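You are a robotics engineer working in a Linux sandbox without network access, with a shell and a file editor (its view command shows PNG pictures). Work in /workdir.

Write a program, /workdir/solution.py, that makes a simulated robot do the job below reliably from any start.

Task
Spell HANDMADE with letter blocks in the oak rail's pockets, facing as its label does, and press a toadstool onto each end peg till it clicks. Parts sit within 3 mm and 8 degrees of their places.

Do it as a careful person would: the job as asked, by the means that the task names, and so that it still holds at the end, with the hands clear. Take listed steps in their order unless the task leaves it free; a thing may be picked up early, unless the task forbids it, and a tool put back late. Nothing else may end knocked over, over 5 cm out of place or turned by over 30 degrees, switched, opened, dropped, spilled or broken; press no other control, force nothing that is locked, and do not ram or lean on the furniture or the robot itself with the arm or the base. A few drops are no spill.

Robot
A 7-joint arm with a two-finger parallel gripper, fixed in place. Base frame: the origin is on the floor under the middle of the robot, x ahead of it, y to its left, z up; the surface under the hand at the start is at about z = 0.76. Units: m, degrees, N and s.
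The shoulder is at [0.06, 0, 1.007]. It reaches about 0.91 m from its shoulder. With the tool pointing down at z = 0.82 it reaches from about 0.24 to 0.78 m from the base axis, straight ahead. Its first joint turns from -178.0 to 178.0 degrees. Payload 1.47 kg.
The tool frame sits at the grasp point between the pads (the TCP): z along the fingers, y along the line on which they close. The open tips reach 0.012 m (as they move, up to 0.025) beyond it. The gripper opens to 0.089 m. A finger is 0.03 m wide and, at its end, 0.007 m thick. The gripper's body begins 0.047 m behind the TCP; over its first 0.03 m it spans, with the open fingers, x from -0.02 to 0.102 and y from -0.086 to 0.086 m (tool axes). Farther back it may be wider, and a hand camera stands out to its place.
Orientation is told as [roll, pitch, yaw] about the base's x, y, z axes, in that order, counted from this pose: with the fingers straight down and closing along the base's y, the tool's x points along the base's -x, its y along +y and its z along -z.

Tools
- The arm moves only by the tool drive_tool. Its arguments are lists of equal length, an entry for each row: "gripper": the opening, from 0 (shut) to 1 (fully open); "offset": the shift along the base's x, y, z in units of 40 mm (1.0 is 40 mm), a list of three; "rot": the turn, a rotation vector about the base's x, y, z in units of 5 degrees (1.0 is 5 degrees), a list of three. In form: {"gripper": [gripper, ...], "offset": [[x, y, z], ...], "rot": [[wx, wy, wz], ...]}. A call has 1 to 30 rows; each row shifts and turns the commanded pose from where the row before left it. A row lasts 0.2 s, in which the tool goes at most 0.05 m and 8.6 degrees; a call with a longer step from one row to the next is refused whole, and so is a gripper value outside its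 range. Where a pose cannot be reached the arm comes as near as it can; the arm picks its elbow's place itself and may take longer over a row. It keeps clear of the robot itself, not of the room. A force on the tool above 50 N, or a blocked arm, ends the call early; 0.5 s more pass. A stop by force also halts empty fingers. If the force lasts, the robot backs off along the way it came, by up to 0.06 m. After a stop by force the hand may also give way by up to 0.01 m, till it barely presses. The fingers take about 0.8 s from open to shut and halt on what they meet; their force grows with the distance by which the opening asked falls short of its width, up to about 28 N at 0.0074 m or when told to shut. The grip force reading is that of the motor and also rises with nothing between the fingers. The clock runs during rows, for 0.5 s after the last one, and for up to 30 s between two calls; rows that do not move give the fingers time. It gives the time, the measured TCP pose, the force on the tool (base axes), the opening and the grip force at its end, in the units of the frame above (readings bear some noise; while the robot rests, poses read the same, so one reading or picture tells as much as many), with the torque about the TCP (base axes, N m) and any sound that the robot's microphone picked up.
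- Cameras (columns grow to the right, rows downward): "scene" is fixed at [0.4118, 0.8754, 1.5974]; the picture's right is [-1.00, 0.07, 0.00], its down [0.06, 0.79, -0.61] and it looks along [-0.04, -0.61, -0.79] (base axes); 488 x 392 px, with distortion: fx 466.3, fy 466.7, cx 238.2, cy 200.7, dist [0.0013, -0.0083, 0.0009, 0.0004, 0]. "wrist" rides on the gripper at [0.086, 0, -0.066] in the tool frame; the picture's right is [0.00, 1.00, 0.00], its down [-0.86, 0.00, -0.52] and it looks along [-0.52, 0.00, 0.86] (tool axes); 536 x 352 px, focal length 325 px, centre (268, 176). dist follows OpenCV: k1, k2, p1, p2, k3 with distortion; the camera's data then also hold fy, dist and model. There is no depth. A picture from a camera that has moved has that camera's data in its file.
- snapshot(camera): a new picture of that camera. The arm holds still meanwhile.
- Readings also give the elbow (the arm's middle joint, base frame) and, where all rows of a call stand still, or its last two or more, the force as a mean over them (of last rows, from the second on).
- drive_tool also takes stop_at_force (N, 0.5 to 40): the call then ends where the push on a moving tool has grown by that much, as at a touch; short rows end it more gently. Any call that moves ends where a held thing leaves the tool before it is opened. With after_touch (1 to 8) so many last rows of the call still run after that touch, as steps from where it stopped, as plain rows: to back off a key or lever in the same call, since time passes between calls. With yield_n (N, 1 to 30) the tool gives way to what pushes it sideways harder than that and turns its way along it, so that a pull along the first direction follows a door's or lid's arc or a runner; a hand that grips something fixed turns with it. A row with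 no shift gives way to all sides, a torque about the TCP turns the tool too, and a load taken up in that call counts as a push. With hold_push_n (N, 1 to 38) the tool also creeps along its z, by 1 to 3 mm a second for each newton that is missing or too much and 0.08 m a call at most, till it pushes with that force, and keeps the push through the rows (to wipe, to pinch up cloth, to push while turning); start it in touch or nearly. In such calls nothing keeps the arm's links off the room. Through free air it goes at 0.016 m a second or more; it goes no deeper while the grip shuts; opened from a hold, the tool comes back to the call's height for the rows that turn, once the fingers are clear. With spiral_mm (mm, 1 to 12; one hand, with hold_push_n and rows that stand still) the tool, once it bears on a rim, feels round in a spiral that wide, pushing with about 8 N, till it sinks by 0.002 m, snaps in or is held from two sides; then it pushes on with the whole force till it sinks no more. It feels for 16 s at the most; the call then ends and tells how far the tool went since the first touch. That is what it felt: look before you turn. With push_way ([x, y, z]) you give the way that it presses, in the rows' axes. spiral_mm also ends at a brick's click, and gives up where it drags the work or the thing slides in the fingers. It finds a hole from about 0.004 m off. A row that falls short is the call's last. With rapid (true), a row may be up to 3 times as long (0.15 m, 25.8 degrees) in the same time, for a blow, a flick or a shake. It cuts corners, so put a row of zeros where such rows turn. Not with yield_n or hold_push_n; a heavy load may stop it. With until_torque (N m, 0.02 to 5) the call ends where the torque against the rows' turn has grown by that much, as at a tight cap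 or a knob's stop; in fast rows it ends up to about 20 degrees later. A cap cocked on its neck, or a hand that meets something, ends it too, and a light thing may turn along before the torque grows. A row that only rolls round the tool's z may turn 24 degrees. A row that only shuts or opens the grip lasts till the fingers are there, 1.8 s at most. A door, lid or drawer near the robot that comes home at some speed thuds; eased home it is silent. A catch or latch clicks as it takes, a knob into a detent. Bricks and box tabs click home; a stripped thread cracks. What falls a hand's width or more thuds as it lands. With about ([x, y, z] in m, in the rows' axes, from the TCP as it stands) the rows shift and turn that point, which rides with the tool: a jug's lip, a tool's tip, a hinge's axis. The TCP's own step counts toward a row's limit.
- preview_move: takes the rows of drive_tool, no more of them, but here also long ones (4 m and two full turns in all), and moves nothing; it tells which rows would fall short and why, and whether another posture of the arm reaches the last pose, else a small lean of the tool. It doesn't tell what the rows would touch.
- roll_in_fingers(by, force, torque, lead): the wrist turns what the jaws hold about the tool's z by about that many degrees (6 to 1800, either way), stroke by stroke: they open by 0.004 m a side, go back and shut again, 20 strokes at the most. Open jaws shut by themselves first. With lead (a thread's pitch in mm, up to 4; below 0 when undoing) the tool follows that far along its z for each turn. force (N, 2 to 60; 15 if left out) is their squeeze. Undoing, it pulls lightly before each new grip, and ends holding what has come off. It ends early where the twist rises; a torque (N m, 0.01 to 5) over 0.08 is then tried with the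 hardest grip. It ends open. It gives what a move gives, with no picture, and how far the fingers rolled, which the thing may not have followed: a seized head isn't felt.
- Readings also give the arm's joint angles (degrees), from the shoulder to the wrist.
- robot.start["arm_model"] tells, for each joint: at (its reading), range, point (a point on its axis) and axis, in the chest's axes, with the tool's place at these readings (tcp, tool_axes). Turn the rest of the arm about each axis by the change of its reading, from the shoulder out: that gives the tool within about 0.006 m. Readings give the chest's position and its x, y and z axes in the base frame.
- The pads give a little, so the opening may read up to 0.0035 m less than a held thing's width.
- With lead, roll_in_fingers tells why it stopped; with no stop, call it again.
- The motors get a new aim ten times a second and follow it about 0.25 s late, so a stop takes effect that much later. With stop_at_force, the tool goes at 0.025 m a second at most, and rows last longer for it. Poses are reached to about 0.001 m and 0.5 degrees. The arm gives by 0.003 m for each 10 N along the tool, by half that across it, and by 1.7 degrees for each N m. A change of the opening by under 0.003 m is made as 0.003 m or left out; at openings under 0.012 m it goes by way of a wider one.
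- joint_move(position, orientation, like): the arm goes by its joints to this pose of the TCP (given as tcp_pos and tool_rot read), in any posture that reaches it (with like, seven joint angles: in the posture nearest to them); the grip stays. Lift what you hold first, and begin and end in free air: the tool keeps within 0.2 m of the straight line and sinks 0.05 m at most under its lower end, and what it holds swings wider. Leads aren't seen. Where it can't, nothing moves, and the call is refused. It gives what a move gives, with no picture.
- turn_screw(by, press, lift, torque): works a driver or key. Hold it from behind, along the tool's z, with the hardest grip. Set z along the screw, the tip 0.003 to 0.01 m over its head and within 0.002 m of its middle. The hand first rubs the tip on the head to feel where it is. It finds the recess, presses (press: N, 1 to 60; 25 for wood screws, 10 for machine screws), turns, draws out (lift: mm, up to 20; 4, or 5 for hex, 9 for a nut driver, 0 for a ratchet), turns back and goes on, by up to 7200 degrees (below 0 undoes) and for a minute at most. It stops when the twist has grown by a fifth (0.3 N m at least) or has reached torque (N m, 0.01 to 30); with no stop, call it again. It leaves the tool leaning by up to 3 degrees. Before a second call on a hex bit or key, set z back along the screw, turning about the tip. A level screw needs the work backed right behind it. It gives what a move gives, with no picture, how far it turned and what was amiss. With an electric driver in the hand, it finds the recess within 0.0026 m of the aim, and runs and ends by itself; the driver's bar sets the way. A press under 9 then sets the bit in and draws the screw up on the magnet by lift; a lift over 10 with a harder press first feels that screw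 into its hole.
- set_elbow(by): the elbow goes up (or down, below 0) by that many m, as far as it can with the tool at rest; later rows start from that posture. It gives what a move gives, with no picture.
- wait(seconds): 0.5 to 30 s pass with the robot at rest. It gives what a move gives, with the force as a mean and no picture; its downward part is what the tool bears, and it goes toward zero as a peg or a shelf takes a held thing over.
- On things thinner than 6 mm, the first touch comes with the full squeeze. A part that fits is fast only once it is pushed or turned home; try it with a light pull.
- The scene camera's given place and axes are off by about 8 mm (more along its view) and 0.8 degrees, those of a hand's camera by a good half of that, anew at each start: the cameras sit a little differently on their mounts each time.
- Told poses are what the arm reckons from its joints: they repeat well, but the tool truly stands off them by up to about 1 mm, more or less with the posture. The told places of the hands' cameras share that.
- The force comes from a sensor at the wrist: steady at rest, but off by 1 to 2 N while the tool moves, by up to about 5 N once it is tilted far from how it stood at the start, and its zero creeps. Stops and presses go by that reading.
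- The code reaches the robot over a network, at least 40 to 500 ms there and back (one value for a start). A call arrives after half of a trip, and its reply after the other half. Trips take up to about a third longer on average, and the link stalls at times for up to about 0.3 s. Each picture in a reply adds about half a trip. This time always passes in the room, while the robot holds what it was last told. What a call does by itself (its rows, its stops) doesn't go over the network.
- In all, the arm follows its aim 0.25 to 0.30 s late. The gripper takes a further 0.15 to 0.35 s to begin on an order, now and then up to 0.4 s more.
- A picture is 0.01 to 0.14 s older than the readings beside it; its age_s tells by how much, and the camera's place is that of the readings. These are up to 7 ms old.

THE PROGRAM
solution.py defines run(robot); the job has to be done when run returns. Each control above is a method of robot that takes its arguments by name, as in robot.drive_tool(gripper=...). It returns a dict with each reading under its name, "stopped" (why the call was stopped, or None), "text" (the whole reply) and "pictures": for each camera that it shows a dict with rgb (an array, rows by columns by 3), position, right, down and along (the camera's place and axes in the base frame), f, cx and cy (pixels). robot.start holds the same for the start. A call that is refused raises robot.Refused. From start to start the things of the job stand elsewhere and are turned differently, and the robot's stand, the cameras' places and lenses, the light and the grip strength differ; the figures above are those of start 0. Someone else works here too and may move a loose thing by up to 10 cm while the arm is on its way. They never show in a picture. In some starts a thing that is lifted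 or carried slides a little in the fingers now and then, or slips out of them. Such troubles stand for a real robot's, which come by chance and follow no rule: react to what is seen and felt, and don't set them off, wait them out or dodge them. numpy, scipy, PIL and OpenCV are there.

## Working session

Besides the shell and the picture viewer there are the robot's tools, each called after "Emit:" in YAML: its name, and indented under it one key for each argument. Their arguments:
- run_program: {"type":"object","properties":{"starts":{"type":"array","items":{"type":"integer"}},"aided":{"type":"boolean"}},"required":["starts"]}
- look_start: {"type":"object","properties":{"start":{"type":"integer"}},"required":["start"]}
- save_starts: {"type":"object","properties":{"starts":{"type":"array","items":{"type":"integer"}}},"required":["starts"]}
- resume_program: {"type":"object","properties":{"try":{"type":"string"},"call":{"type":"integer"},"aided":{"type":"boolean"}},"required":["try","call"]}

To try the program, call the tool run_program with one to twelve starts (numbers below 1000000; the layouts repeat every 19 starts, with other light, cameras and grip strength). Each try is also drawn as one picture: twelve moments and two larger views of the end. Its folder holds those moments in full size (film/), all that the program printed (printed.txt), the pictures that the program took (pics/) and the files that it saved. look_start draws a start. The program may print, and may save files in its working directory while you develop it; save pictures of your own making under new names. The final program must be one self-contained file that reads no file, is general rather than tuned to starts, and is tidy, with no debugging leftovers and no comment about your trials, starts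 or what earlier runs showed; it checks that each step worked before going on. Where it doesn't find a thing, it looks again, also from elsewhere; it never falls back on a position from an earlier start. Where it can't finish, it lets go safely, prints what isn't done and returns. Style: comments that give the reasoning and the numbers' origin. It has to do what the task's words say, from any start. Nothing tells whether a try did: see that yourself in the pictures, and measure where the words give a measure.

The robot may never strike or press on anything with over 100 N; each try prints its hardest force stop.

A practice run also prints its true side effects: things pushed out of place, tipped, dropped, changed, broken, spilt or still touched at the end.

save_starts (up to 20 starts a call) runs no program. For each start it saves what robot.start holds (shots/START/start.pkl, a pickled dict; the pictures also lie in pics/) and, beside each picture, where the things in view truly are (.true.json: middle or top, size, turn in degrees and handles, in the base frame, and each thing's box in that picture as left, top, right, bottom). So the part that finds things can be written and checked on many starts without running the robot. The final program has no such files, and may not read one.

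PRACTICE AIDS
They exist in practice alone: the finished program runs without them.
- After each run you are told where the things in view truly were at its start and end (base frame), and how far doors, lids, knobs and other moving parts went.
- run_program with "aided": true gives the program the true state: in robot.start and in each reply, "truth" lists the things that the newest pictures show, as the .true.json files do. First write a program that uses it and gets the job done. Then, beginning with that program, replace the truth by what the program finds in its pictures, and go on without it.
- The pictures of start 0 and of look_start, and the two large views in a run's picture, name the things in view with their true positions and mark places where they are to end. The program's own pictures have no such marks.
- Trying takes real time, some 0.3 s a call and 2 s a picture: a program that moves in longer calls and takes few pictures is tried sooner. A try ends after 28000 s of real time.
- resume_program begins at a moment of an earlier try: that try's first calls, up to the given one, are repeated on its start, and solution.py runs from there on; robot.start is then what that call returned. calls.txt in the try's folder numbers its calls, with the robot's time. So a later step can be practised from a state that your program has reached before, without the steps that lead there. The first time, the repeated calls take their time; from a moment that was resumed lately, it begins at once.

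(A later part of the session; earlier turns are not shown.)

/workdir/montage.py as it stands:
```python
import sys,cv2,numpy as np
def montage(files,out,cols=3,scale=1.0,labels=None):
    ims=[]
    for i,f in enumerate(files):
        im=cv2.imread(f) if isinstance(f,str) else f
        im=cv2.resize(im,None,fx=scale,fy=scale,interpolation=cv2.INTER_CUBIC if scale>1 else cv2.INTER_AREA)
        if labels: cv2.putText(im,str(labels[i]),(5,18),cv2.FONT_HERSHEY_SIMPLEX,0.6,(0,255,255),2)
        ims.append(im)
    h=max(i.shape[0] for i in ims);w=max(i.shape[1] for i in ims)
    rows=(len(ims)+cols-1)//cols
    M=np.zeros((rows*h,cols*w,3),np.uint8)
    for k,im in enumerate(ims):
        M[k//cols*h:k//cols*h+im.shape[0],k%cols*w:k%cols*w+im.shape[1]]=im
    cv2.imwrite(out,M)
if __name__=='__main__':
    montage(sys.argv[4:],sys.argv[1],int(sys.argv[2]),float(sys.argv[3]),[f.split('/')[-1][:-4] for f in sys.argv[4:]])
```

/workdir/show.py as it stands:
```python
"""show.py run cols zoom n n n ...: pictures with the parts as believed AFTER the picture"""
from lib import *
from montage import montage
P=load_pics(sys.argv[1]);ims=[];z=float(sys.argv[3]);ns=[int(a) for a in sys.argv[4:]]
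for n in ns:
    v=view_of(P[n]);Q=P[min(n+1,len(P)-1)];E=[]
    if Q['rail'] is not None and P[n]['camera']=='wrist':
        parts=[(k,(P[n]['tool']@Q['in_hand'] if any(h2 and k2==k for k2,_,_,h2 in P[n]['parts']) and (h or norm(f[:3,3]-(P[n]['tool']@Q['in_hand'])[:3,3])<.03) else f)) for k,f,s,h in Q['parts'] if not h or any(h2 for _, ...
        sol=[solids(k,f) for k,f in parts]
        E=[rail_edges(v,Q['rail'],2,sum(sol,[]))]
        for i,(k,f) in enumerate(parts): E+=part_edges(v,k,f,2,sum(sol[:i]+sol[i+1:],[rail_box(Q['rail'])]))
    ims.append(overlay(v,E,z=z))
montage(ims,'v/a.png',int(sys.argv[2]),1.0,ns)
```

```bash
cd /workdir; sed -n '335,346p;387,397p;425,435p;626,637p;679,690p' runs/043_start1/log.txt | cut -c1-250; echo; sed -n '143,156p;304,317p;449,462p;700,713p' runs/043_start2/log.txt | cut -c1-250
```

```text
 PICK N [377.9  68.  -29.5][-80.7 -47.4  47.4] lean 55->35 w 0.034 0.05 tilt 90->0 goal [378.   68.1 -15.3][0. 0. 0.] None cpu 42
    go t=403.5 n=11  tcp [606.2 208.3 827.6] F [0.0, 0.0, 0.3] w 0.05 J [-24 -31 126]  
  PIC 63 wrist
    railfit [ 0.   0.  -0.3][0. 0. 0.] share 0.00 n 0 cross 0.00 n 0 worth 0
    go t=407.1 n=15 {'stop_at_force': 3.5} tcp [617.5 167.8 799.6] F [0.2, -0.1, 0.8] w 0.05 J [-25 -33 127]  stopped in row 13: the force on the tool changed by as much as was asked; the commanded pose now lies on the r
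    go t=408.3 n=3  tcp [604.3 219.5 836.2] F [-0.1, -0.1, 0.8] w 0.05 J [-24 -31 125]  
  PIC 64 wrist
    railfit [ 0.   0.  -0.3][0. 0. 0.] share 0.00 n 0 cross 0.00 n 0 worth 0
    GONE N None [378.3  68.1 -29.3][-80.8 -47.1  47.1]
PRINT N: the fingers didn't close on it as they should
 PUT_BACK
FILL 2 N cpu 43
 PICK N [385.6  64.8 -29.2][-81.  -46.4  46.4] lean 55->35 w 0.034 0.05 tilt 90->0 goal [385.1  64.  -15.3][0. 0. 0.] None cpu 48
    go t=460.4 n=18  tcp [610.4 201.7 827.3] F [0.0, -0.4, 0.1] w 0.05 J [-26 -29 124]  
  PIC 73 wrist
    railfit [ 0.   0.  -0.3][0. 0. 0.] share 0.00 n 0 cross 0.00 n 0 worth 0
    go t=464.3 n=16 {'stop_at_force': 3.5} tcp [620.3 158.6 797.8] F [0.1, 0.0, 1.0] w 0.05 J [-27 -32 126]  stopped in row 15: the force on the tool changed by as much as was asked; the commanded pose now lies on the r
    go t=465.5 n=3  tcp [607.8 210.3 834.8] F [0.2, -0.1, 0.3] w 0.05 J [-26 -30 125]  
  PIC 74 wrist
    railfit [ 0.   0.  -0.3][0. 0. 0.] share 0.00 n 0 cross 0.00 n 0 worth 0
PRINT N: the fingers didn't close on it as they should
 PUT_BACK
FILL 2 N cpu 49
 PICK N [388.8  63.2 -29.3][-81.  -46.5  46.5] lean 60->30 w 0.034 0.05 tilt 90->0 goal [388.2  62.2 -15.3][0. 0. 0.] None cpu 53
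    go t=499.9 n=18  tcp [611.1 200.9 822. ] F [0.0, -0.2, 0.7] w 0.05 J [-26 -32 126]  
  PIC 80 wrist
    railfit [ 0.   0.  -0.3][0. 0. 0.] share 0.00 n 0 cross 0.00 n 0 worth 0
    go t=503.4 n=15 {'stop_at_force': 3.5} tcp [619.8 162.8 799.3] F [-0.4, 0.2, 0.9] w 0.05 J [-27 -34 128]  stopped in row 12: the force on the tool changed by as much as was asked; the commanded pose now lies on the r
    go t=504.6 n=3  tcp [607.3 217.8 831.6] F [-0.2, -0.3, 0.3] w 0.05 J [-26 -32 126]  
  PIC 81 wrist
    railfit [ 0.   0.  -0.3][0. 0. 0.] share 0.00 n 0 cross 0.00 n 0 worth 0
PRINT N: the fingers didn't close on it as they should
 PUT_BACK
FILL 3 D cpu 54
 PICK N [389.6  58.7 -29.4][-81.6 -45.1  45.1] lean 55->35 w 0.034 0.05 tilt 90->0 goal [452.   40.8 -15.4][0. 0. 0.] None cpu 69
    go t=748.8 n=30  tcp [534.3 291.5 898.2] F [-0.5, -0.2, 0.7] w 0.0496 J [-31 -26  70]  
    go t=751.6 n=11  tcp [613.9 194.  827.3] F [-0.4, -0.3, 0.6] w 0.0496 J [-41 -16 118]  
  PIC 115 wrist
    railfit [ 0.   0.  -0.4][0. 0. 0.] share 0.00 n 0 cross 0.00 n 0 worth 0
    go t=755.4 n=15 {'stop_at_force': 3.5} tcp [621.7 148.5 796.2] F [-0.5, -0.7, 1.4] w 0.0496 J [-42 -17 119]  stopped in row 14: the force on the tool changed by as much as was asked; the commanded pose now lies on the r
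    go t=756.6 n=3  tcp [611.2 202.1 833.6] F [-0.4, -0.2, 0.6] w 0.0496 J [-41 -16 118]  
  PIC 116 wrist
    railfit [ 0.   0.  -0.4][0. 0. 0.] share 0.00 n 0 cross 0.00 n 0 worth 0
    GONE N None [389.7  58.8 -29.3][-81.5 -45.3  45.3]
PRINT N: the fingers didn't close on it as they should
 PUT_BACK
 PICK N [460.   36.  -29.4][-83.1 -40.9  41. ] lean 55->35 w 0.034 0.05 tilt 90->0 goal [459.4  35.2 -15.4][0. 0. 0.] None cpu 76
    go t=809.9 n=18  tcp [652.  127.8 828. ] F [-0.4, -0.6, 1.0] w 0.05 J [-48  -9 112]  
  PIC 125 wrist
    railfit [ 0.   0.  -0.4][0. 0. 0.] share 0.00 n 0 cross 0.00 n 0 worth 0
    go t=814.0 n=16 {'stop_at_force': 3.5} tcp [656.7  75.2 791.4] F [-0.2, -1.4, 2.1] w 0.05 J [-48 -10 112]  
    go t=815.2 n=1  tcp [656.6  75.5 791.5] F [-0.2, -0.6, 1.1] w 0.034 J [-48 -10 112]  
    go t=816.4 n=1  tcp [656.6  75.5 791.5] F [-0.1, -0.2, 0.8] w 0.034 J [-48  -9 112]  
  PIC 126 wrist
    held N slid [0.1 0.7 0. ] [ 0.1 -0.  -0.6] share 0.83 err [-0.6  1.4  0.4] yaw 5/6 tilt 90/90
    go t=818.9 n=9  tcp [656.8  75.4 910.1] F [-0.2, -0.1, 0.2] w 0.034 J [-53 -13 106] held [460.5  35.2  89.5][-83.3 -40.6  41.3] 
 SET_DOWN
    go t=822.3 n=14  tcp [643.6  38.3 909.8] F [-3.1, 0.3, -0.5] w 0.034 J [-33  60  90] held [459.5  35.4  85. ][-0.3 -0.1 -0.1] 

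 PICK N [ 46.8 -79.6 -22.4][ 0.2 90.  -0.2] lean 0->0 w 0.022 0.038 tilt 90->90 goal [ 406.7 -102.3  -22.3][-102.    40.4  102. ] None cpu 24
    go t=180.5 n=6  tcp [308.  278.5 855.6] F [0.3, 0.3, 0.3] w 0.038 J [76 40 63]  
  PIC 29 wrist
    railfit [-0.   0.1  0.1][0. 0. 0.] share 1.00 n 131 cross 1.00 n 28 worth 131
    go t=185.2 n=16 {'stop_at_force': 3.5} tcp [307.7 278.5 789.1] F [0.2, 0.0, 0.4] w 0.038 J [97 45 61]  
    go t=186.8 n=1  tcp [307.7 278.5 789.2] F [0.1, 0.1, 0.6] w 0.022 J [97 45 61]  
    go t=188.7 n=1  tcp [307.7 278.5 789.2] F [0.0, -0.1, 0.6] w 0.022 J [97 45 61]  
  PIC 30 wrist
    held N slid [-0.   0.2  0. ] [ 0.1  0.  -0. ] share 0.00 err [ 2.  -1.7  0.1] yaw 62/51 tilt 90/90
    go t=192.1 n=10  tcp [307.6 278.2 910. ] F [0.3, 0.2, -0.1] w 0.022 J [64 36 64] held [ 47.  -80.2  98.4][ 0.4 90.  -0.2] 
 SET_DOWN
    go t=196.3 n=20  tcp [517.7  79.4 909.6] F [-0.1, 0.1, 0.4] w 0.0 J [ 47  -4 -59] held [352.  -83.1  98. ][-88.5  54.5  88.5] stopped in row 17: the held thing left the tool; the commanded pose is now the measured one
PRINT N: it slipped out of the fingers
 PUT_BACK
 PICK N [-391.8 -112.4  -15.2][ -0.   -0.  120.3] lean 0->0 w 0.022 0.038 tilt 0->0 goal [-66.   0.  13.][0. 0. 0.] 2 cpu 39
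    go t=387.4 n=16  tcp [-35.3 570.4 872.9] F [0.2, -0.1, 0.3] w 0.038 J [ 26 -14  33]  
  PIC 59 wrist
    railfit [ 0.   0.  -0.1][0. 0. 0.] share 0.00 n 0 cross 0.00 n 0 worth 0
    go t=392.1 n=15 {'stop_at_force': 3.5} tcp [-32.2 570.  808.1] F [0.3, 0.1, 0.6] w 0.038 J [ 24 -18  36]  
    go t=393.5 n=1  tcp [-32.4 570.  808.4] F [0.0, 0.2, 0.7] w 0.022 J [ 24 -18  35]  
    go t=395.0 n=1  tcp [-32.3 570.  808.4] F [0.3, 0.2, 0.5] w 0.022 J [ 24 -18  35]  
  PIC 60 wrist
    held N slid [-0.1  2.  -0.3] [-0.  -0.   0.1] share 0.89 err [ 1.3 -1.3  0.3] yaw 75/75 tilt 0/0
    go t=398.0 n=8  tcp [-32.9 570.2 910.2] F [0.0, 0.0, 0.0] w 0.022 J [ 27 -13  33] held [-389.8 -111.5   86.9][ -0.1  -0.  119.9] 
 INSERT
    go t=399.8 n=17  tcp [ 77.  548.1 911. ] F [0.0, 0.2, 0.4] w 0.0 J [20 -8 56] held [-293.9  -50.6   87.7][-3.4 -1.  83.3] stopped in row 5: the held thing left the tool; the commanded pose is now the measured one heard: thud
PRINT N: it slipped out of the fingers
 PUT_BACK
 PICK D [376.8 -25.4 -23.1][ 26.9  87.1 -26.8] lean 50->40 w 0.022 0.038 tilt 90->0 goal [376.8 -25.5 -15.3][  0.   0. 180.] None cpu 58
    go t=571.1 n=28  tcp [585.4  21.5 834.3] F [-0.1, 0.5, 0.9] w 0.038 J [  21   33 -132]  
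  PIC 86 wrist
    railfit [ 0.   0.  -0.3][0. 0. 0.] share 0.00 n 0 cross 0.00 n 0 worth 0
    go t=575.9 n=16 {'stop_at_force': 3.5} tcp [574.9  70.8 792.1] F [0.2, 0.8, 0.7] w 0.038 J [  23   36 -133]  
    go t=577.3 n=1  tcp [574.9  70.6 792.1] F [-0.1, 0.9, 0.8] w 0.022 J [  23   36 -133]  
    go t=579.3 n=1  tcp [575.   70.5 792.1] F [0.1, 0.8, 0.8] w 0.022 J [  23   36 -133]  
  PIC 87 wrist
    held D slid [ 0.1  0.6 -0.3] [-0.2  0.1 -0.1] share 0.66 err [ 0.7 -1.3  0.5] yaw 38/23 tilt 90/90
    go t=582.5 n=9  tcp [574.9  70.2 910.1] F [-0.1, 0.9, 0.4] w 0.022 J [  25   37 -125] held [376.7 -25.3  95.1][ 27.5  87.  -27.1] 
 SET_DOWN
    go t=584.8 n=22  tcp [577.1  74.1 910.5] F [0.0, 0.8, 0.9] w 0.0116 J [ 18  32 -71] held [377.  -23.1  92.4][ 15.2  80.6 -82.2] stopped in row 8: the held thing left the tool; the commanded pose is now the measured one heard: thud
PRINT D: it slipped out of the fingers
 PUT_BACK
 PICK N [-206.4 -116.8  -15.3][-0.   0.   0.1] lean 0->0 w 0.022 0.038 tilt 0->0 goal [-66.   0.  13.][0. 0. 0.] 2 cpu 79
    go t=907.6 n=9  tcp [ 92.  439.9 872.5] F [0.0, 0.4, 0.3] w 0.038 J [  9   0 131]  
  PIC 132 wrist
    railfit [ 0.5 -0.3  0.2][ 0.   0.  -0.1] share 1.00 n 37 cross 1.00 n 14 worth 40
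    go t=912.3 n=15 {'stop_at_force': 3.5} tcp [ 94.7 438.8 808.5] F [-0.1, 0.5, 0.5] w 0.038 J [  9  -2 132]  
    go t=913.9 n=1  tcp [ 94.7 438.8 808.7] F [-0.1, 0.4, 0.4] w 0.022 J [  9  -2 132]  
    go t=915.6 n=1  tcp [ 94.7 438.8 808.7] F [-0.1, 0.5, 0.4] w 0.022 J [  9  -2 132]  
  PIC 133 wrist
    held N slid [-0.2 -0.4 -0.4] [-0.  -0.5  0.3] share 0.94 err [ 1.7 -1.6  0.1] yaw -45/-45 tilt 1/0
    go t=918.6 n=8  tcp [ 94.9 438.8 910.3] F [-0.2, 0.7, 0.0] w 0.022 J [ 10   0 130] held [-205.  -116.4   86.7][-0.   0.6  0. ] 
 INSERT
    go t=920.5 n=8  tcp [225.7 429.3 910.6] F [0.0, 0.4, 0.4] w 0.0 J [  2   3 111] held [-107.6  -28.1   87. ][ 6.5  5.4 -0. ] stopped in row 6: the held thing left the tool; the commanded pose is now the measured one heard: thud
PRINT N: it slipped out of the fingers
 PUT_BACK
```

```bash
cd /workdir; for d in runs/041_* runs/040_* runs/039_*; do echo "$d drops $(grep -c '^DROP' $d/log.txt) slips $(grep -c 'PRINT.*slipped' $d/log.txt) picks $(grep -c ' PICK' $d/log.txt) noclose $(grep -c "PRINT.*didn't close" $d/log.txt)"; done; head -c 1500 runs/043_start2/calls.txt
```

```text
runs/041_start0 drops 1 slips 1 picks 12 noclose 0
runs/041_start1 drops 4 slips 4 picks 29 noclose 0
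runs/041_start11 drops 4 slips 4 picks 25 noclose 0
runs/041_start14 drops 3 slips 3 picks 16 noclose 0
runs/041_start15 drops 4 slips 4 picks 14 noclose 0
runs/041_start16 drops 4 slips 5 picks 19 noclose 0
runs/041_start17 drops 4 slips 3 picks 30 noclose 7
runs/041_start3 drops 4 slips 4 picks 21 noclose 3
runs/041_start5 drops 4 slips 5 picks 20 noclose 0
runs/041_start6 drops 4 slips 5 picks 17 noclose 0
runs/041_start7 drops 4 slips 4 picks 18 noclose 0
runs/041_start9 drops 3 slips 3 picks 15 noclose 0
runs/040_start10 drops 1 slips 1 picks 2 noclose 0
runs/040_start12 drops 4 slips 4 picks 10 noclose 0
runs/040_start13 drops 2 slips 2 picks 8 noclose 0
runs/040_start2 drops 2 slips 2 picks 9 noclose 0
runs/040_start4 drops 3 slips 4 picks 11 noclose 0
runs/040_start5 drops 4 slips 4 picks 21 noclose 3
runs/040_start8 drops 0 slips 0 picks 2 noclose 0
runs/040_start9 drops 2 slips 2 picks 8 noclose 0
runs/039_start10 drops 2 slips 2 picks 7 noclose 0
runs/039_start12 drops 4 slips 4 picks 11 noclose 1
runs/039_start13 drops 4 slips 4 picks 12 noclose 0
runs/039_start2 drops 3 slips 3 picks 10 noclose 0
runs/039_start4 drops 4 slips 4 picks 18 noclose 0
runs/039_start5 drops 4 slips 4 picks 11 noclose 0
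runs/039_start8 drops 2 slips 2 picks 7 noclose 1
runs/039_start9 drops 3 slips 3 picks 18 noclose 1
1 3.1 s joint_move
2 3.6 s snapshot
3 7.8 s drive_tool
4 8.1 s snapshot
5 11.6 s drive_tool
6 11.9 s snapshot
7 14.4 s drive_tool
8 14.8 s snapshot
9 17.1 s drive_tool
10 17.4 s snapshot
11 19.7 s drive_tool
12 20.0 s snapshot
13 22.4 s drive_tool
14 22.8 s snapshot
15 25.7 s drive_tool
16 26.1 s snapshot
17 30.9 s drive_tool
18 31.2 s snapshot
19 34.9 s drive_tool
20 35.2 s snapshot
21 38.0 s drive_tool
22 38.3 s snapshot
23 40.6 s drive_tool
24 40.9 s snapshot
25 43.3 s drive_tool
26 43.6 s snapshot
27 59.5 s drive_tool
28 59.9 s snapshot
29 64.4 s drive_tool
30 64.7 s snapshot
31 69.2 s drive_tool
32 70.6 s drive_tool
33 72.0 s drive_tool
34 72.4 s snapshot
35 75.0 s drive_tool
36 79.7 s drive_tool
37 80.0 s snapshot
38 84.8 s drive_tool
39 85.0 s snapshot
40 87.3 s drive_tool
41 90.2 s drive_tool
42 94.0 s drive_tool
43 96.4 s drive_tool
44 97.8 s drive_tool
45 99.9 s drive_tool
46 100.2 s snapshot
47 105.6 s drive_tool
48 105.9 s snapshot
49 110.3 s drive_tool
50 111.8 s drive_tool
51 113.8 s drive_tool
52 114.2 s snapshot
53 116.9 s drive_tool
54 119.2 s drive_tool
55 119.5 s snapshot
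56 123.8 s drive_tool
57 124.2 s snapshot
58 126.3 s drive_tool
59 129.1 s drive_tool
60 132.8 s drive_tool
61 135.3 s drive_tool
62 136.8 s drive_tool
63 138.8 s drive_tool
64 139.1 s snapshot
65 143.9 s drive_tool
66 144.2 s snapshot
67 148.5 s drive_tool
68 150.0 s drive_tool
69 151.4 s drive_tool
70 151.7 s snapshot
71 154.4 s drive_tool
72 157.7 s drive_tool
73 159.3 s drive_tool
74 1
```

```bash
cd /workdir; python3 show.py 043_start1 3 1.0 0 59 63 64 65 67; ls runs/043_start1/film
```

```text
00_0s.png
01_27s.png
02_86s.png
03_117s.png
04_170s.png
05_220s.png
06_319s.png
07_398s.png
08_558s.png
09_692s.png
10_906s.png
11_981s.png
```

View /workdir/v/a.png

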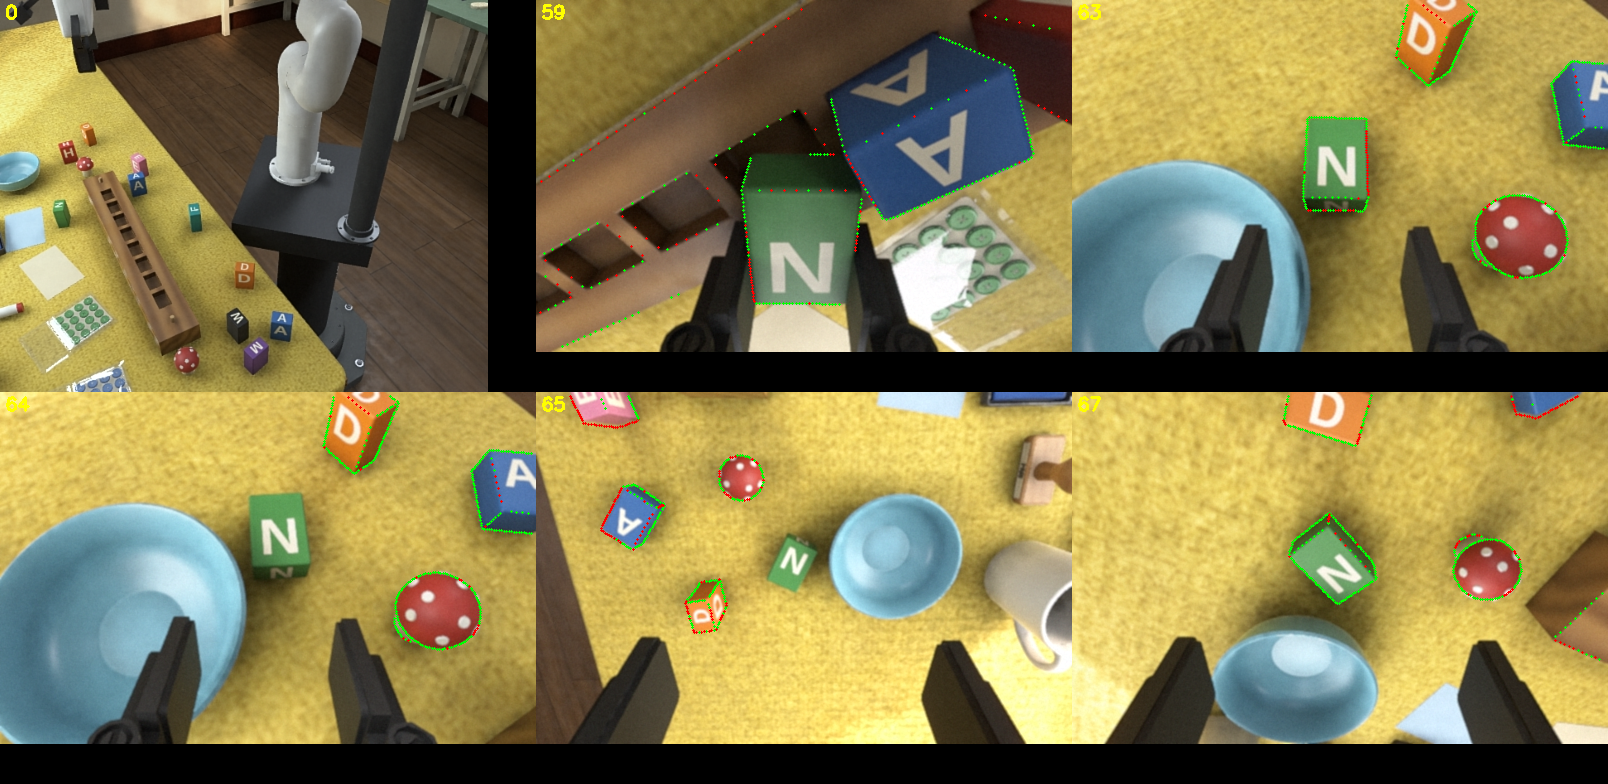

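```bash
cd /workdir; cat t52.py lib.py; sed -n '765,792p' runs/043_start6/log.txt | cut -c1-200; grep -n -B12 -A12 "DROP M" runs/043_start15/log.txt | cut -c1-200
```

```text
from lib import *
import re,multiprocessing as mp
cases=pickle.load(open('stuck.pkl','rb'))
class R: pass
def one(c):
    st=int(re.search(r'start(\d+)',c['run']).group(1))
    r=R(); r.start=pickle.load(open('shots/%d/start.pkl'%(st%19),'rb'))
    arm=Arm(r); arm.could_go=lambda *a: True
    sc=Scene(arm); sc.rail=c['rail']; sc.table=c['table']; sc.cloth=c['cloth']
    for k,f,s in c['parts']:
        p=Part(k,f); p.slot=s; sc.parts.append(p)
    pl=Planner(arm,sc); out=[]
    for part in sc.loose(c['kind']):
        t=time.time(); plan=pl.detour(part); rel=inverse(sc.rail)@part.frame
        out.append('%s %d %s at %s tilt %.0f -> %s (%.0fs)'%(c['run'],c['n'],c['kind'],np.round(rel[:3,3]*1000),angle_between(part.frame[:3,2],UP),
            None if plan is None else 'w %.3f open %.3f lean %.0f skew %.0f'%(plan.width,plan.opening,lean_of(part.frame@plan.hold),np.degrees(np.arcsin(abs(plan.hold[2,1])) if c['kind']==TOADSTOOL else np.arccos(abs(plan.hold[:3,1]).max().clip(0,1)))),time.time()-t))
    return '\n'.join(out)
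with mp.Pool(4) as p: print('\n'.join(p.map(one,cases)))
import glob,pickle,sys,time
for f in sorted(glob.glob('/workdir/src/*.py'),key=lambda f:(f.split('/')[-1].split('_')[0])): exec(compile(open(f).read(),f,'exec'))
np.set_printoptions(suppress=True,precision=2,linewidth=200)
cv2.setNumThreads(1)
NAMES={'red':'H','blue':'A','green':'N','orange':'D','purple':'M','pink':'E','teal':'F','black':'W','wooden':'toadstool'}
def true_things(tr):
    return [(NAMES[t['name'].split()[0]],pose(rot_z(t['yaw']),np.array(t['centre'])),t) for t in tr if 'letter' in t['name'] or 'toad' in t['name']]
def true_rail(tr):
    r=[t for t in tr if 'rail' in t['name']][0]; return pose(rot_z(r['yaw']),[*r['centre'][:2],0.8])
def load_pics(run):
    return pickle.load(open('/workdir/runs/%s/pics.pkl'%run,'rb'))
def view_of(P):
    p=dict(P['pic']);p['rgb']=cv2.imdecode(p['rgb'],1)
    v=View(p,P['mount'],finger_boxes(P['width'],P['tool'])) if P['camera']=='wrist' else View(p)
    v.raw=p['rgb'][:,:,::-1].copy();return v
def overlay(v,edges,centre=None,z=1.0,size=None):
    size=size or tuple(int(a*z) for a in v.size)
    c=v.size/2 if centre is None else centre
    M=np.array([[z,0,size[0]/2-z*c[0]],[0,z,size[1]/2-z*c[1]]])
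    im=cv2.warpAffine(v.raw,M,size,flags=cv2.INTER_CUBIC)
    for e in edges:
        if len(e.points):
            for q,a in zip(v.project(e.points),e.agreeing()): cv2.circle(im,tuple(np.round(M@[*q,1]).astype(int).tolist()),1,(0,255,0) if a else (0,0,255),-1)
    return im
    go t=1111.0 n=8  tcp [288.9 451.6 893.4] F [0.0, 0.6, -0.1] w 0.0887 J [ -15    5 -127]  
  PIC 154 wrist
    railfit [0.8 0.4 1.2][ 0.  0. -0.] share 0.92 n 66 cross 0.88 n 16 worth 155
    go t=1118.6 n=30  tcp [315.8 437.3 893.5] F [0.1, 0.6, 0.0] w 0.0887 J [-44  13  99]  
    go t=1120.0 n=3  tcp [317.3 436.4 893.5] F [0.1, 0.5, -0.1] w 0.0887 J [-48  14 114]  
  PIC 155 wrist
    railfit [0.5 0.8 0.5][ 0.   0.  -0.1] share 0.81 n 53 cross 1.00 n 6 worth 69
    IDENTIFIED M None [-168.3  -62.5  -22.4][-43.4 -82.2 -43.3] err [0.2 0.7 0. ] yaw -28/81 tilt 90/90
PRINT M: no grasp was found
 PUT_BACK
 INSPECT
    go t=1144.0 n=11  tcp [522.1 213.  932.5] F [-0.3, 0.8, 0.1] w 0.0887 J [-68  -1 156]  
  PIC 156 wrist
    railfit [0.4 0.5 0.2][ 0.  0. -0.] share 0.96 n 106 cross 1.00 n 18 worth 205
    go t=1147.2 n=5  tcp [455.3 318.2 945.2] F [0.0, 0.6, -0.2] w 0.0887 J [-66  16 128]  
  PIC 157 wrist
    railfit [0.5 0.6 0.4][0. 0. 0.] share 0.83 n 145 cross 1.00 n 16 worth 291
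    go t=1155.4 n=30  tcp [341.9 429.3 945.4] F [0.1, 0.7, -0.1] w 0.0887 J [-50  -2 -74]  
    go t=1158.3 n=11  tcp [296.9 457.9 945.4] F [0.1, 0.5, 0.0] w 0.0887 J [ -40   -8 -142]  
  PIC 158 wrist
    railfit [0.7 0.4 1. ][ 0.  0. -0.] share 0.92 n 108 cross 0.78 n 18 worth 278
 PUT_BACK
    go t=1160.6 n=2  tcp [296.8 457.9 945.3] F [0.1, 0.6, 0.0] w 0.0887 J [ -40   -8 -142]  
    go t=1167.5 n=30  tcp [ 389.8  329.9 1053.9] F [0.2, 0.7, 0.0] w 0.0887 J [-41  -7  75]  
    go t=1170.8 n=13  tcp [ 412.3  274.7 1096.8] F [0.2, 0.9, 0.2] w 0.0887 J [-39  -5 160]  
PRINT Not done: M (place 5)
END cpu 244
   part H 0 [-154.   -0.   13.][ 0.  0. -0.] margin 0.91 d inf
239-FILL 4 M cpu 32
240- PICK M [-314.4 -134.9  -15.3][  0.    0.  170.2] lean 0->0 w 0.022 0.038 tilt 0->0 goal [22.  0. 13.][0. 0. 0.] 4 cpu 32
241-    go t=294.6 n=10  tcp [111.7 653.1 872.9] F [0.0, -0.1, 0.6] w 0.038 J [ 22 -16 -32]  
242-  PIC 46 wrist
243-    railfit [ 0.8  1.1 -0.1][0. 0. 0.] share 1.00 n 39 cross 1.00 n 15 worth 39
244-    go t=298.7 n=15 {'stop_at_force': 3.5} tcp [112.7 652.4 807.9] F [-0.2, -0.1, 0.6] w 0.038 J [ 21 -18 -30]  
245-    go t=299.9 n=1  tcp [112.7 652.4 808.1] F [0.1, -0.1, 0.8] w 0.022 J [ 21 -18 -30]  
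246-    go t=301.2 n=1  tcp [112.7 652.4 808.1] F [-0.1, -0.1, 0.7] w 0.022 J [ 21 -18 -30]  
247-  PIC 47 wrist
248-    held M slid [-0.  -1.3 -0.3] [-0.2 -0.1  0.8] share 0.84 err [-2.4 -1.3  0.1] yaw 125/125 tilt 0/0
249-    go t=303.6 n=8  tcp [112.2 652.6 909.4] F [-0.1, -0.1, 0.2] w 0.022 J [ 23 -16 -32] held [-314.8 -136.5   86.4][ -0.1  -0.3 169.3] 
250- INSERT
251:DROP M row 4 of 24
252-PRINT M: it slipped out of the fingers
253- PUT_BACK
254-FILL 4 M cpu 32
255- SEARCH
256-    go t=310.1 n=10  tcp [ 202.   653.  1001.3] F [0.1, 0.1, 0.1] w 0.0887 J [ 29  -9 -55]  
257-  PIC 48 wrist
258-    go t=316.2 n=24  tcp [238.5 576.3 994.3] F [-0.1, -0.3, 1.1] w 0.0887 J [ -5  -8 124]  
259-  PIC 49 wrist
260-    go t=323.8 n=30  tcp [ 180.2  547.9 1054.8] F [0.1, -0.1, 0.5] w 0.0887 J [  27   -4 -114]  
261-    go t=325.4 n=5  tcp [ 172.1  543.9 1062.1] F [-0.2, -0.1, 0.2] w 0.0887 J [  32   -4 -144]  
262-  PIC 50 wrist
263- SEARCH
```

```bash
cd /workdir; cat src/c_view.py src/a2_models.py
```

```text
# ---------------------------------------------------------------- pictures

CLOTH = np.array([1.165, 1.0, 0.47])   # the cloth's colour over its green; serves as white balance


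def ramp(values, zero, one):
    return np.clip((values - zero) / (one - zero), 0, 1)


def box_distance(points, solid):
    """Signed distance of points from a box, negative inside."""
    frame, half = solid
    gap = np.abs((points - frame[:3, 3]) @ frame[:3, :3]) - half
    return np.linalg.norm(np.maximum(gap, 0), axis=-1) + np.minimum(gap.max(axis=-1), 0)


def balanced(rgb):
    """The picture without its colour cast.

    A cast can turn the cloth from hue 46 to orange or to lime, so it is first sought widely.
    It is then measured again without the greens and without what is overexposed."""
    gains, value = np.ones(3, np.float32), rgb.max(axis=2)
    for greenest, brightest in ((110, np.inf), (64, 0.97)):
        hue, saturation, _ = cv2.split(cv2.cvtColor(rgb * gains, cv2.COLOR_RGB2HSV))
        cloth = (hue > 36) & (hue < greenest) & (saturation > 0.35) & (value > 0.25) & (value < brightest)
        if cloth.sum() > 2000:
            seen = np.median(rgb[cloth], axis=0)
            gains = np.float32(CLOTH * seen[1] / seen)
    return rgb * gains


class View:
    """One picture with its camera's pose, and the fingers that stand in it."""

    def __init__(self, picture, mount=np.eye(4), fingers=()):
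        u, _, vt = np.linalg.svd(np.array([picture[key] for key in ("right", "down", "along")]).T)
        self.told = pose(u @ vt, picture["position"])
        self.frame = self.told @ mount
        self.fingers = list(fingers)
        self.focal = picture["f"]
        self.matrix = np.array([[self.focal, 0, picture["cx"]],
                                [0, picture.get("fy", self.focal), picture["cy"]], [0, 0, 1]])
        rgb = np.asarray(picture["rgb"], np.float32) / 255
        if picture.get("dist") is not None:
            rgb = cv2.undistort(rgb, self.matrix, np.asarray(picture["dist"], float))
        self.size = np.array(rgb.shape[1::-1])
        # The lens blurs in linear light, so only there does an edge's steepest point stay put.
        self.light = cv2.GaussianBlur(rgb ** 2.2, (0, 0), 0.7)
        smooth = cv2.GaussianBlur(rgb, (0, 0), 0.6)
        self.rgb = balanced(smooth)
        # The value is that before balancing, so that 1 means overexposed.
        self.hsv = np.dstack([cv2.cvtColor(self.rgb, cv2.COLOR_RGB2HSV)[..., :2], smooth.max(axis=2)])
        # White ink on any of the paints stands out in the weakest colour channel.
        self.ink = np.log(self.rgb.min(axis=2) + 0.06)
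        self.masks = {}

    @property
    def place(self):
        return self.frame[:3, 3]

    def project(self, points):
        rays = ((points - self.place) @ self.frame[:3, :3]) @ self.matrix.T
        return rays[..., :2] / np.maximum(rays[..., 2:], 1e-3)

    def rays(self, pixels):
        pixels = np.asarray(pixels, float)
        flat = np.concatenate([pixels, np.ones_like(pixels[..., :1])], axis=-1)
        return unit(flat @ np.linalg.inv(self.matrix).T @ self.frame[:3, :3].T)

    def on_level(self, pixels, height):
        rays = self.rays(pixels)
        return self.place + rays * (height - self.place[2]) / np.minimum(rays[..., 2:], -0.05)

    @staticmethod
    def sample(image, pixels):
        flat = np.clip(pixels, -10, 2000).astype(np.float32).reshape(-1, pixels.shape[-2], 2)
        values = cv2.remap(image, flat, None, cv2.INTER_LINEAR, borderMode=cv2.BORDER_REPLICATE)
        return values.reshape(pixels.shape[:-1] + image.shape[2:])

    def shows(self, points, others=(), border=3.0, margin=0.0012):
        """Which points lie in the picture and are not hidden by a finger or one of the other boxes."""
        pixels = self.project(points)
        shown = ((pixels > border) & (pixels < self.size - 1 - border)).all(axis=-1)
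        shown &= (points - self.place) @ self.frame[:3, 2] > 0.03
        for frame, half in self.fingers + list(others):
            start = (self.place - frame[:3, 3]) @ frame[:3, :3]
            way = (points - self.place) @ frame[:3, :3] + 1e-12
            low, high = (-half - margin - start) / way, (half + margin - start) / way
            enter, leave = np.minimum(low, high).max(axis=-1), np.maximum(low, high).min(axis=-1)
            shown &= ~((enter < leave) & (enter < 1) & (leave > 0))
        return shown

    def uncovered(self, others=(), margin=0.002):
        """The pixels that neither a finger nor one of the other boxes takes up."""
        mask = np.ones(self.size[::-1], np.float32)
        for frame, half in self.fingers + list(others):
            corners = apply(frame, CORNERS * (half + margin))
            if ((corners - self.place) @ self.frame[:3, 2]).min() > 0.005:
                cv2.fillConvexPoly(mask, cv2.convexHull(self.project(corners).astype(np.int32)), 0)
        return mask

    def flatten(self, image, plane, span, cell):
        """The image laid onto the xy plane of a frame, over +-span; columns run along x, rows along y."""
        count = np.round(np.asarray(span) / cell).astype(int)
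        local = inverse(self.frame) @ plane @ pose(place=[*(-count * cell), 0])
        warp = self.matrix @ np.column_stack([local[:3, 0] * cell, local[:3, 1] * cell, local[:3, 3]])
        return cv2.warpPerspective(image, warp, tuple(2 * count + 1), flags=cv2.INTER_LINEAR | cv2.WARP_INVERSE_MAP)

    def paint(self, name):
        """How much each pixel looks like one of the PAINTS, from 0 to 1."""
        def likeness(hues, saturations, values):
            (hue_from, hue_to, soft), (hue, saturation, value) = hues, cv2.split(self.hsv)
            off = abs((hue - (hue_from + hue_to) / 2 + 180) % 360 - 180) - (hue_to - hue_from) / 2
            return np.float32(ramp(off, soft, 0) * ramp(saturation, *saturations) * ramp(value, *values))

        if name not in self.masks:
            self.masks[name] = np.max([likeness(*looks[name]) for looks in (PAINTS, OVEREXPOSED) if name in looks], 0)
        return self.masks[name]


class Edges:
    """Where a picture shows the edges of a model.

    Each model point comes with the outward normal of the plane through its edge and the
    camera. `offsets` is how many pixels further out the edge was seen, and `gradients` how
    many pixels the point goes outward per metre that it moves."""

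    def __init__(self, view, points, normals, reach, inside=None, darker=None):
        self.points = points
        self.painted = inside is not None
        across = (normals @ view.frame[:3, :3])[:, :2]
        depth = (points - view.place) @ view.frame[:3, 2]
        self.gradients = normals * (view.focal / depth / np.linalg.norm(across, axis=1))[:, None]
        self.offsets, self.found = np.zeros(len(points)), np.zeros(len(points), bool)
        if not len(points):
            return
        steps = np.arange(-reach - 2, reach + 2.01, 0.5)
        pixels = view.project(points)[:, None] + steps[:, None] * unit(across)[:, None]
        colours = view.sample(view.rgb, pixels)
        change = colours[:, 5:-3] - colours[:, 3:-5]
        strength = np.linalg.norm(change, axis=2)
        if darker is not None:
            strength[darker] *= change[darker].sum(axis=2) > 0
        appeal = np.sqrt(strength) * np.exp(-0.3 * (steps[4:-4] / reach) ** 2)
        if inside is not None:
            paint = view.sample(inside, pixels)
            appeal *= (0.2 + paint[:, :-8]) * (1.3 - paint[:, 8:])
        rows, best = np.arange(len(points)), appeal.argmax(axis=1)
        # Within a pixel of that choice, the steepest point in linear light is the edge.
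        light = view.sample(view.light, pixels)
        level = np.sqrt(light[rows, best + 2] + light[rows, best + 6] + 0.01)
        slope = np.linalg.norm((light[:, 2:] - light[:, :-2]) / level[:, None], axis=2)
        near = best[:, None] + np.arange(1, 6)
        peak = near[rows, slope[rows[:, None], near].argmax(axis=1)]
        before, at, after = (slope[rows, peak + k] for k in (-1, 0, 1))
        bend = np.minimum(before - 2 * at + after, -1e-9)
        self.offsets = steps[peak + 1] + 0.5 * np.clip(0.5 * (before - after) / bend, -1, 1)
        self.found = (strength[rows, best] > 0.018) & (at >= before) & (at >= after)

    def by_motion(self, centre, axes):
        """Pixels per shift (m) and turn (radians) of the model about a centre, in the given axes."""
        return np.hstack([self.gradients @ axes, np.cross(self.points - centre, self.gradients) @ axes])

    def agreeing(self, within=1.0):
        return self.found & (abs(self.offsets) < within)


def solve(rows, offsets, state, sigma, tolerance):
    """The step that best explains the offsets, with outliers weighed down and a prior on state + step.

    An edge point counts as good to 0.5 px: neighbours share their errors."""
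    step = np.zeros(len(state))
    for scale in (3, 2, 1, 1):
        weights = 4 / (1 + ((offsets - rows @ step) / (scale * tolerance)) ** 2)
        scaled = rows * sigma
        normal = scaled.T @ (scaled * weights[:, None]) + np.eye(len(state))
        step = sigma * np.linalg.solve(normal, scaled.T @ (weights * offsets) - state / sigma)
    return step


def moved(frame, step, axes):
    return pose(turn(np.degrees(axes @ step[3:])) @ frame[:3, :3], frame[:3, 3] + axes @ step[:3])


def freedom(shifts, turns):
    """How far a fit may go from its first guess: millimetres and degrees."""
    return np.r_[np.array(shifts) / 1000, np.radians(turns)]


def fit(frame, measure, sigma, reaches, axes=np.eye(3)):
    """Move a frame until its model's edges lie on those seen; also gives the edges of the result.

    Shade on eased edges makes a painted outline look up to a pixel too narrow or too wide all
    round. That is solved for as a seventh unknown, lest it be taken for a change of distance."""
    state = np.zeros(7)
    for reach in reaches:
        edges = measure(frame, reach)
        rows = np.concatenate([np.c_[e.by_motion(frame[:3, 3], axes), np.full(len(e.points), e.painted)][e.found]
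                               for e in edges])
        offsets = np.concatenate([e.offsets[e.found] for e in edges]) - rows[:, 6] * state[6]
        step = solve(rows, offsets, state, np.r_[sigma, 0.3], max(0.4, reach / 5))
        frame, state = moved(frame, step[:6], axes), state + step
    edges = measure(frame, 2)
    for e in edges:
        e.offsets -= e.painted * np.clip(state[6], -0.6, 0.6)
    return frame, edges


def support(edges):
    """Share and number of the model's visible edge points that the pictures bear out."""
    agree = np.concatenate([e.agreeing() for e in edges])
    return agree.sum() / max(len(agree), 1), int(agree.sum())


# ---------------------------------------------------------------- the things of the job
# Sizes are in metres and are the parts' own, measured from close-up pictures.

WORD = "HANDMADE"
TOADSTOOL = "toadstool"
TABLE_Z = 0.76                               # from the task; the survey refines it

# Rail frame: middle of its top face, x in reading direction, the label on the -y side.
RAIL = np.array([0.46, 0.07, 0.04])
POCKET = np.array([0.0356, 0.0236, 0.012])
POCKET_X = (np.arange(8) - 3.5) * 0.044
PEG_X, PEG_HEIGHT = (-0.203, 0.203), 0.011

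# Block frame: its middle, z up, the front letter on the -y face. Edges are eased by about 1 mm.
BLOCK = np.array([0.034, 0.022, 0.05])
CORNERS = np.array(list(itertools.product((-1, 1), repeat=3)))
BLOCK_HULL = np.concatenate([CORNERS * (BLOCK / 2 - 0.0009 * (1 - axis)) for axis in np.eye(3)])

# Toadstool frame: half way up its axis. The cap is a short drum, from its rim up to its dome.
CAP_RADIUS, FOOT_RADIUS, NECK_RADIUS, TOADSTOOL_HEIGHT = 0.019, 0.0113, 0.0096, 0.047
RIM_Z, DOME_Z, TOP_Z = 0.001, 0.0062, 0.0232
SUNK = 0.004      # on its head it settles this far into the cloth, and it comes up again when it is gripped

# The ten places as (kind, pose in the rail's frame), in the order of the task.
SLOTS = [(letter, pose(place=[x, 0, BLOCK[2] / 2 - POCKET[2]])) for letter, x in zip(WORD, POCKET_X)]
SLOTS += [(TOADSTOOL, pose(place=[x, 0, TOADSTOOL_HEIGHT / 2])) for x in PEG_X]


def lathe(profile, count=32):
    angles = np.linspace(0, 2 * np.pi, count, endpoint=False)
    return np.array([[r * np.cos(a), r * np.sin(a), z] for r, z in profile for a in angles])


CAP_PROFILE = [(CAP_RADIUS, RIM_Z)] + [(CAP_RADIUS * np.cos(a), DOME_Z + (TOP_Z - DOME_Z) * np.sin(a))
                                       for a in np.radians([0, 12, 24, 36, 48, 60, 72, 86])]
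CAP_HULL = lathe(CAP_PROFILE)
STEM_HULL = lathe([(FOOT_RADIUS - 0.0008, -TOADSTOOL_HEIGHT / 2), (FOOT_RADIUS, 0.0008 - TOADSTOOL_HEIGHT / 2),
                   (NECK_RADIUS, RIM_Z)])


def block_skin():
    """Points spread over the painted surface, and for each its outward normal times its area."""
    cells = (np.arange(6) + 0.5) / 6 - 0.5
    spots = list(itertools.product(range(3), (-1, 1), cells, cells))
    return (np.array([np.roll([side / 2, u, v], axis) * BLOCK for axis, side, u, v in spots]),
            np.array([np.roll([side, 0, 0], axis) * BLOCK.prod() / BLOCK[axis] / 36 for axis, side, _, _ in spots]))


def lathe_skin(profile):
    rings = lathe(profile, 20).reshape(-1, 20, 3)
    a, b = rings[:-1], rings[1:]
    c, d = np.roll(a, -1, axis=1), np.roll(b, -1, axis=1)
    return ((a + b + c + d) / 4).reshape(-1, 3), (np.cross(d - a, b - c) / 2).reshape(-1, 3)


SKINS = collections.defaultdict(block_skin, {
    TOADSTOOL: lathe_skin([(NECK_RADIUS, RIM_Z)] + CAP_PROFILE),
    "stem": lathe_skin([(0, -TOADSTOOL_HEIGHT / 2), *zip(np.linspace(FOOT_RADIUS, NECK_RADIUS, 5),
                                                         np.linspace(-TOADSTOOL_HEIGHT / 2, RIM_Z, 5))])})


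def box(low, high, frame=np.eye(4)):
    """A solid as (frame at its middle, half sizes)."""
    low, high = np.minimum(low, high), np.maximum(low, high)
    return frame @ pose(place=(low + high) / 2), (high - low) / 2


def rail_box(rail):
    return box([-RAIL[0] / 2, -RAIL[1] / 2, -RAIL[2]], [RAIL[0] / 2, RAIL[1] / 2, 0], rail)


def solids(kind, frame):
    if kind != TOADSTOOL:
        return [(frame, BLOCK / 2)]
    # Three turned boxes come near enough to the round cap.
    side, top = 0.8 * CAP_RADIUS, TOADSTOOL_HEIGHT / 2
    cap = [box([-side, -side, RIM_Z], [side, side, top - 0.003], frame @ pose(rot_z(a))) for a in (0, 30, 60)]
    return cap + [box([-0.009, -0.009, -top], [0.009, 0.009, top], frame)]


def hull_points(kind):
    """The points that a part can rest on."""
    if kind != TOADSTOOL:
        return BLOCK_HULL
    return np.minimum(np.concatenate([CAP_HULL, STEM_HULL]), [1, 1, TOP_Z - SUNK])


def fingertip(opening):
    """How far the tips stand beyond the TCP: they swing on 55 mm links (25 mm shut, 12 mm open)."""
    return 0.0255 - 0.055 + np.sqrt(0.055 ** 2 - (opening / 2 - 0.009) ** 2)


# Tip, shank, knuckle and link of a finger as (thickness, from, to behind the tip).
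FINGER = ((0.007, 0, 0.018), (0.0125, 0.018, 0.040), (0.021, 0.040, 0.055), (0.04, 0.055, 0.09))
# The same with its steps filled in, since an edge that passes close by would catch on them.
PADDED_FINGER = ((0.008, 0, 0.007), (0.0125, 0.007, 0.022), (0.017, 0.022, 0.036), (0.021, 0.036, 0.055),
                 (0.04, 0.055, 0.09))


def finger_boxes(opening, tool=np.eye(4), shape=FINGER):
    tip = fingertip(opening)
    return [box([-0.015, side * opening / 2, tip - far], [0.015, side * (opening / 2 + thick), tip - near], tool)
            for side in (-1, 1) for thick, near, far in shape]
```

```bash
cd /workdir; python3 show.py 043_start6 3 1.0 0 153 154 155 158 75; cat stuck.py
```

```text
"""Collect the recorded 'no grasp' states."""
from lib import *
import re
cases=[]
for f in sorted(glob.glob('runs/*/log.txt')):
    run=f.split('/')[1]
    if run<'015' or not glob.glob('runs/%s/pics.pkl'%run): continue
    L=open(f).read().split('\n'); P=None; seen=set()
    for i,l in enumerate(L):
        if 'no grasp was found' in l:
            kind=l.split()[1][:-1]
            n=max(int(m.split()[1]) for m in L[:i] if m.startswith('  PIC '))
            P=P or load_pics(run); Q=P[n]
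            parts=[(k,fr,s) for k,fr,s,h in Q['parts']]
            j=max(k for k in range(i) if L[k].startswith('  PIC '))
            for m in L[j:i]:
                if 'IDENTIFIED' in m or 'NEW' in m:
                    a,b=re.findall(r'\[(.*?)\]',m)[:2]
                    parts.append((m.split()[1],Q['rail']@pose(turn(np.array(b.split(),float)),np.array(a.split(),float)/1000),None))
            key=(kind,sum(s is not None for _,_,s in parts)>=6)
            if key in seen: continue
            seen.add(key)
            table=Q['rail'][2,3]-RAIL[2]; cloth=np.zeros((401,401),bool)
            for R in P[2:n+1]:
                if R['camera']!='wrist': continue
                view=view_of(dict(R,mount=Q['mount'])); bare = view.paint("cloth") * view.uncovered()
                ahead = view.flatten(bare, pose(place=UP * table), [MAP_SPAN] * 2, MAP_CELL) > 0.5
                cells = np.arange(len(ahead)) * MAP_CELL - MAP_SPAN
                cloth |= ahead & (np.hypot(cells - view.place[0], cells[:, None] - view.place[1]) < 0.45)
            cases.append(dict(run=run,n=n,kind=kind,parts=parts,rail=Q['rail'],table=table,cloth=cloth)); print(run,n,kind)
pickle.dump(cases,open('stuck.pkl','wb'))
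```

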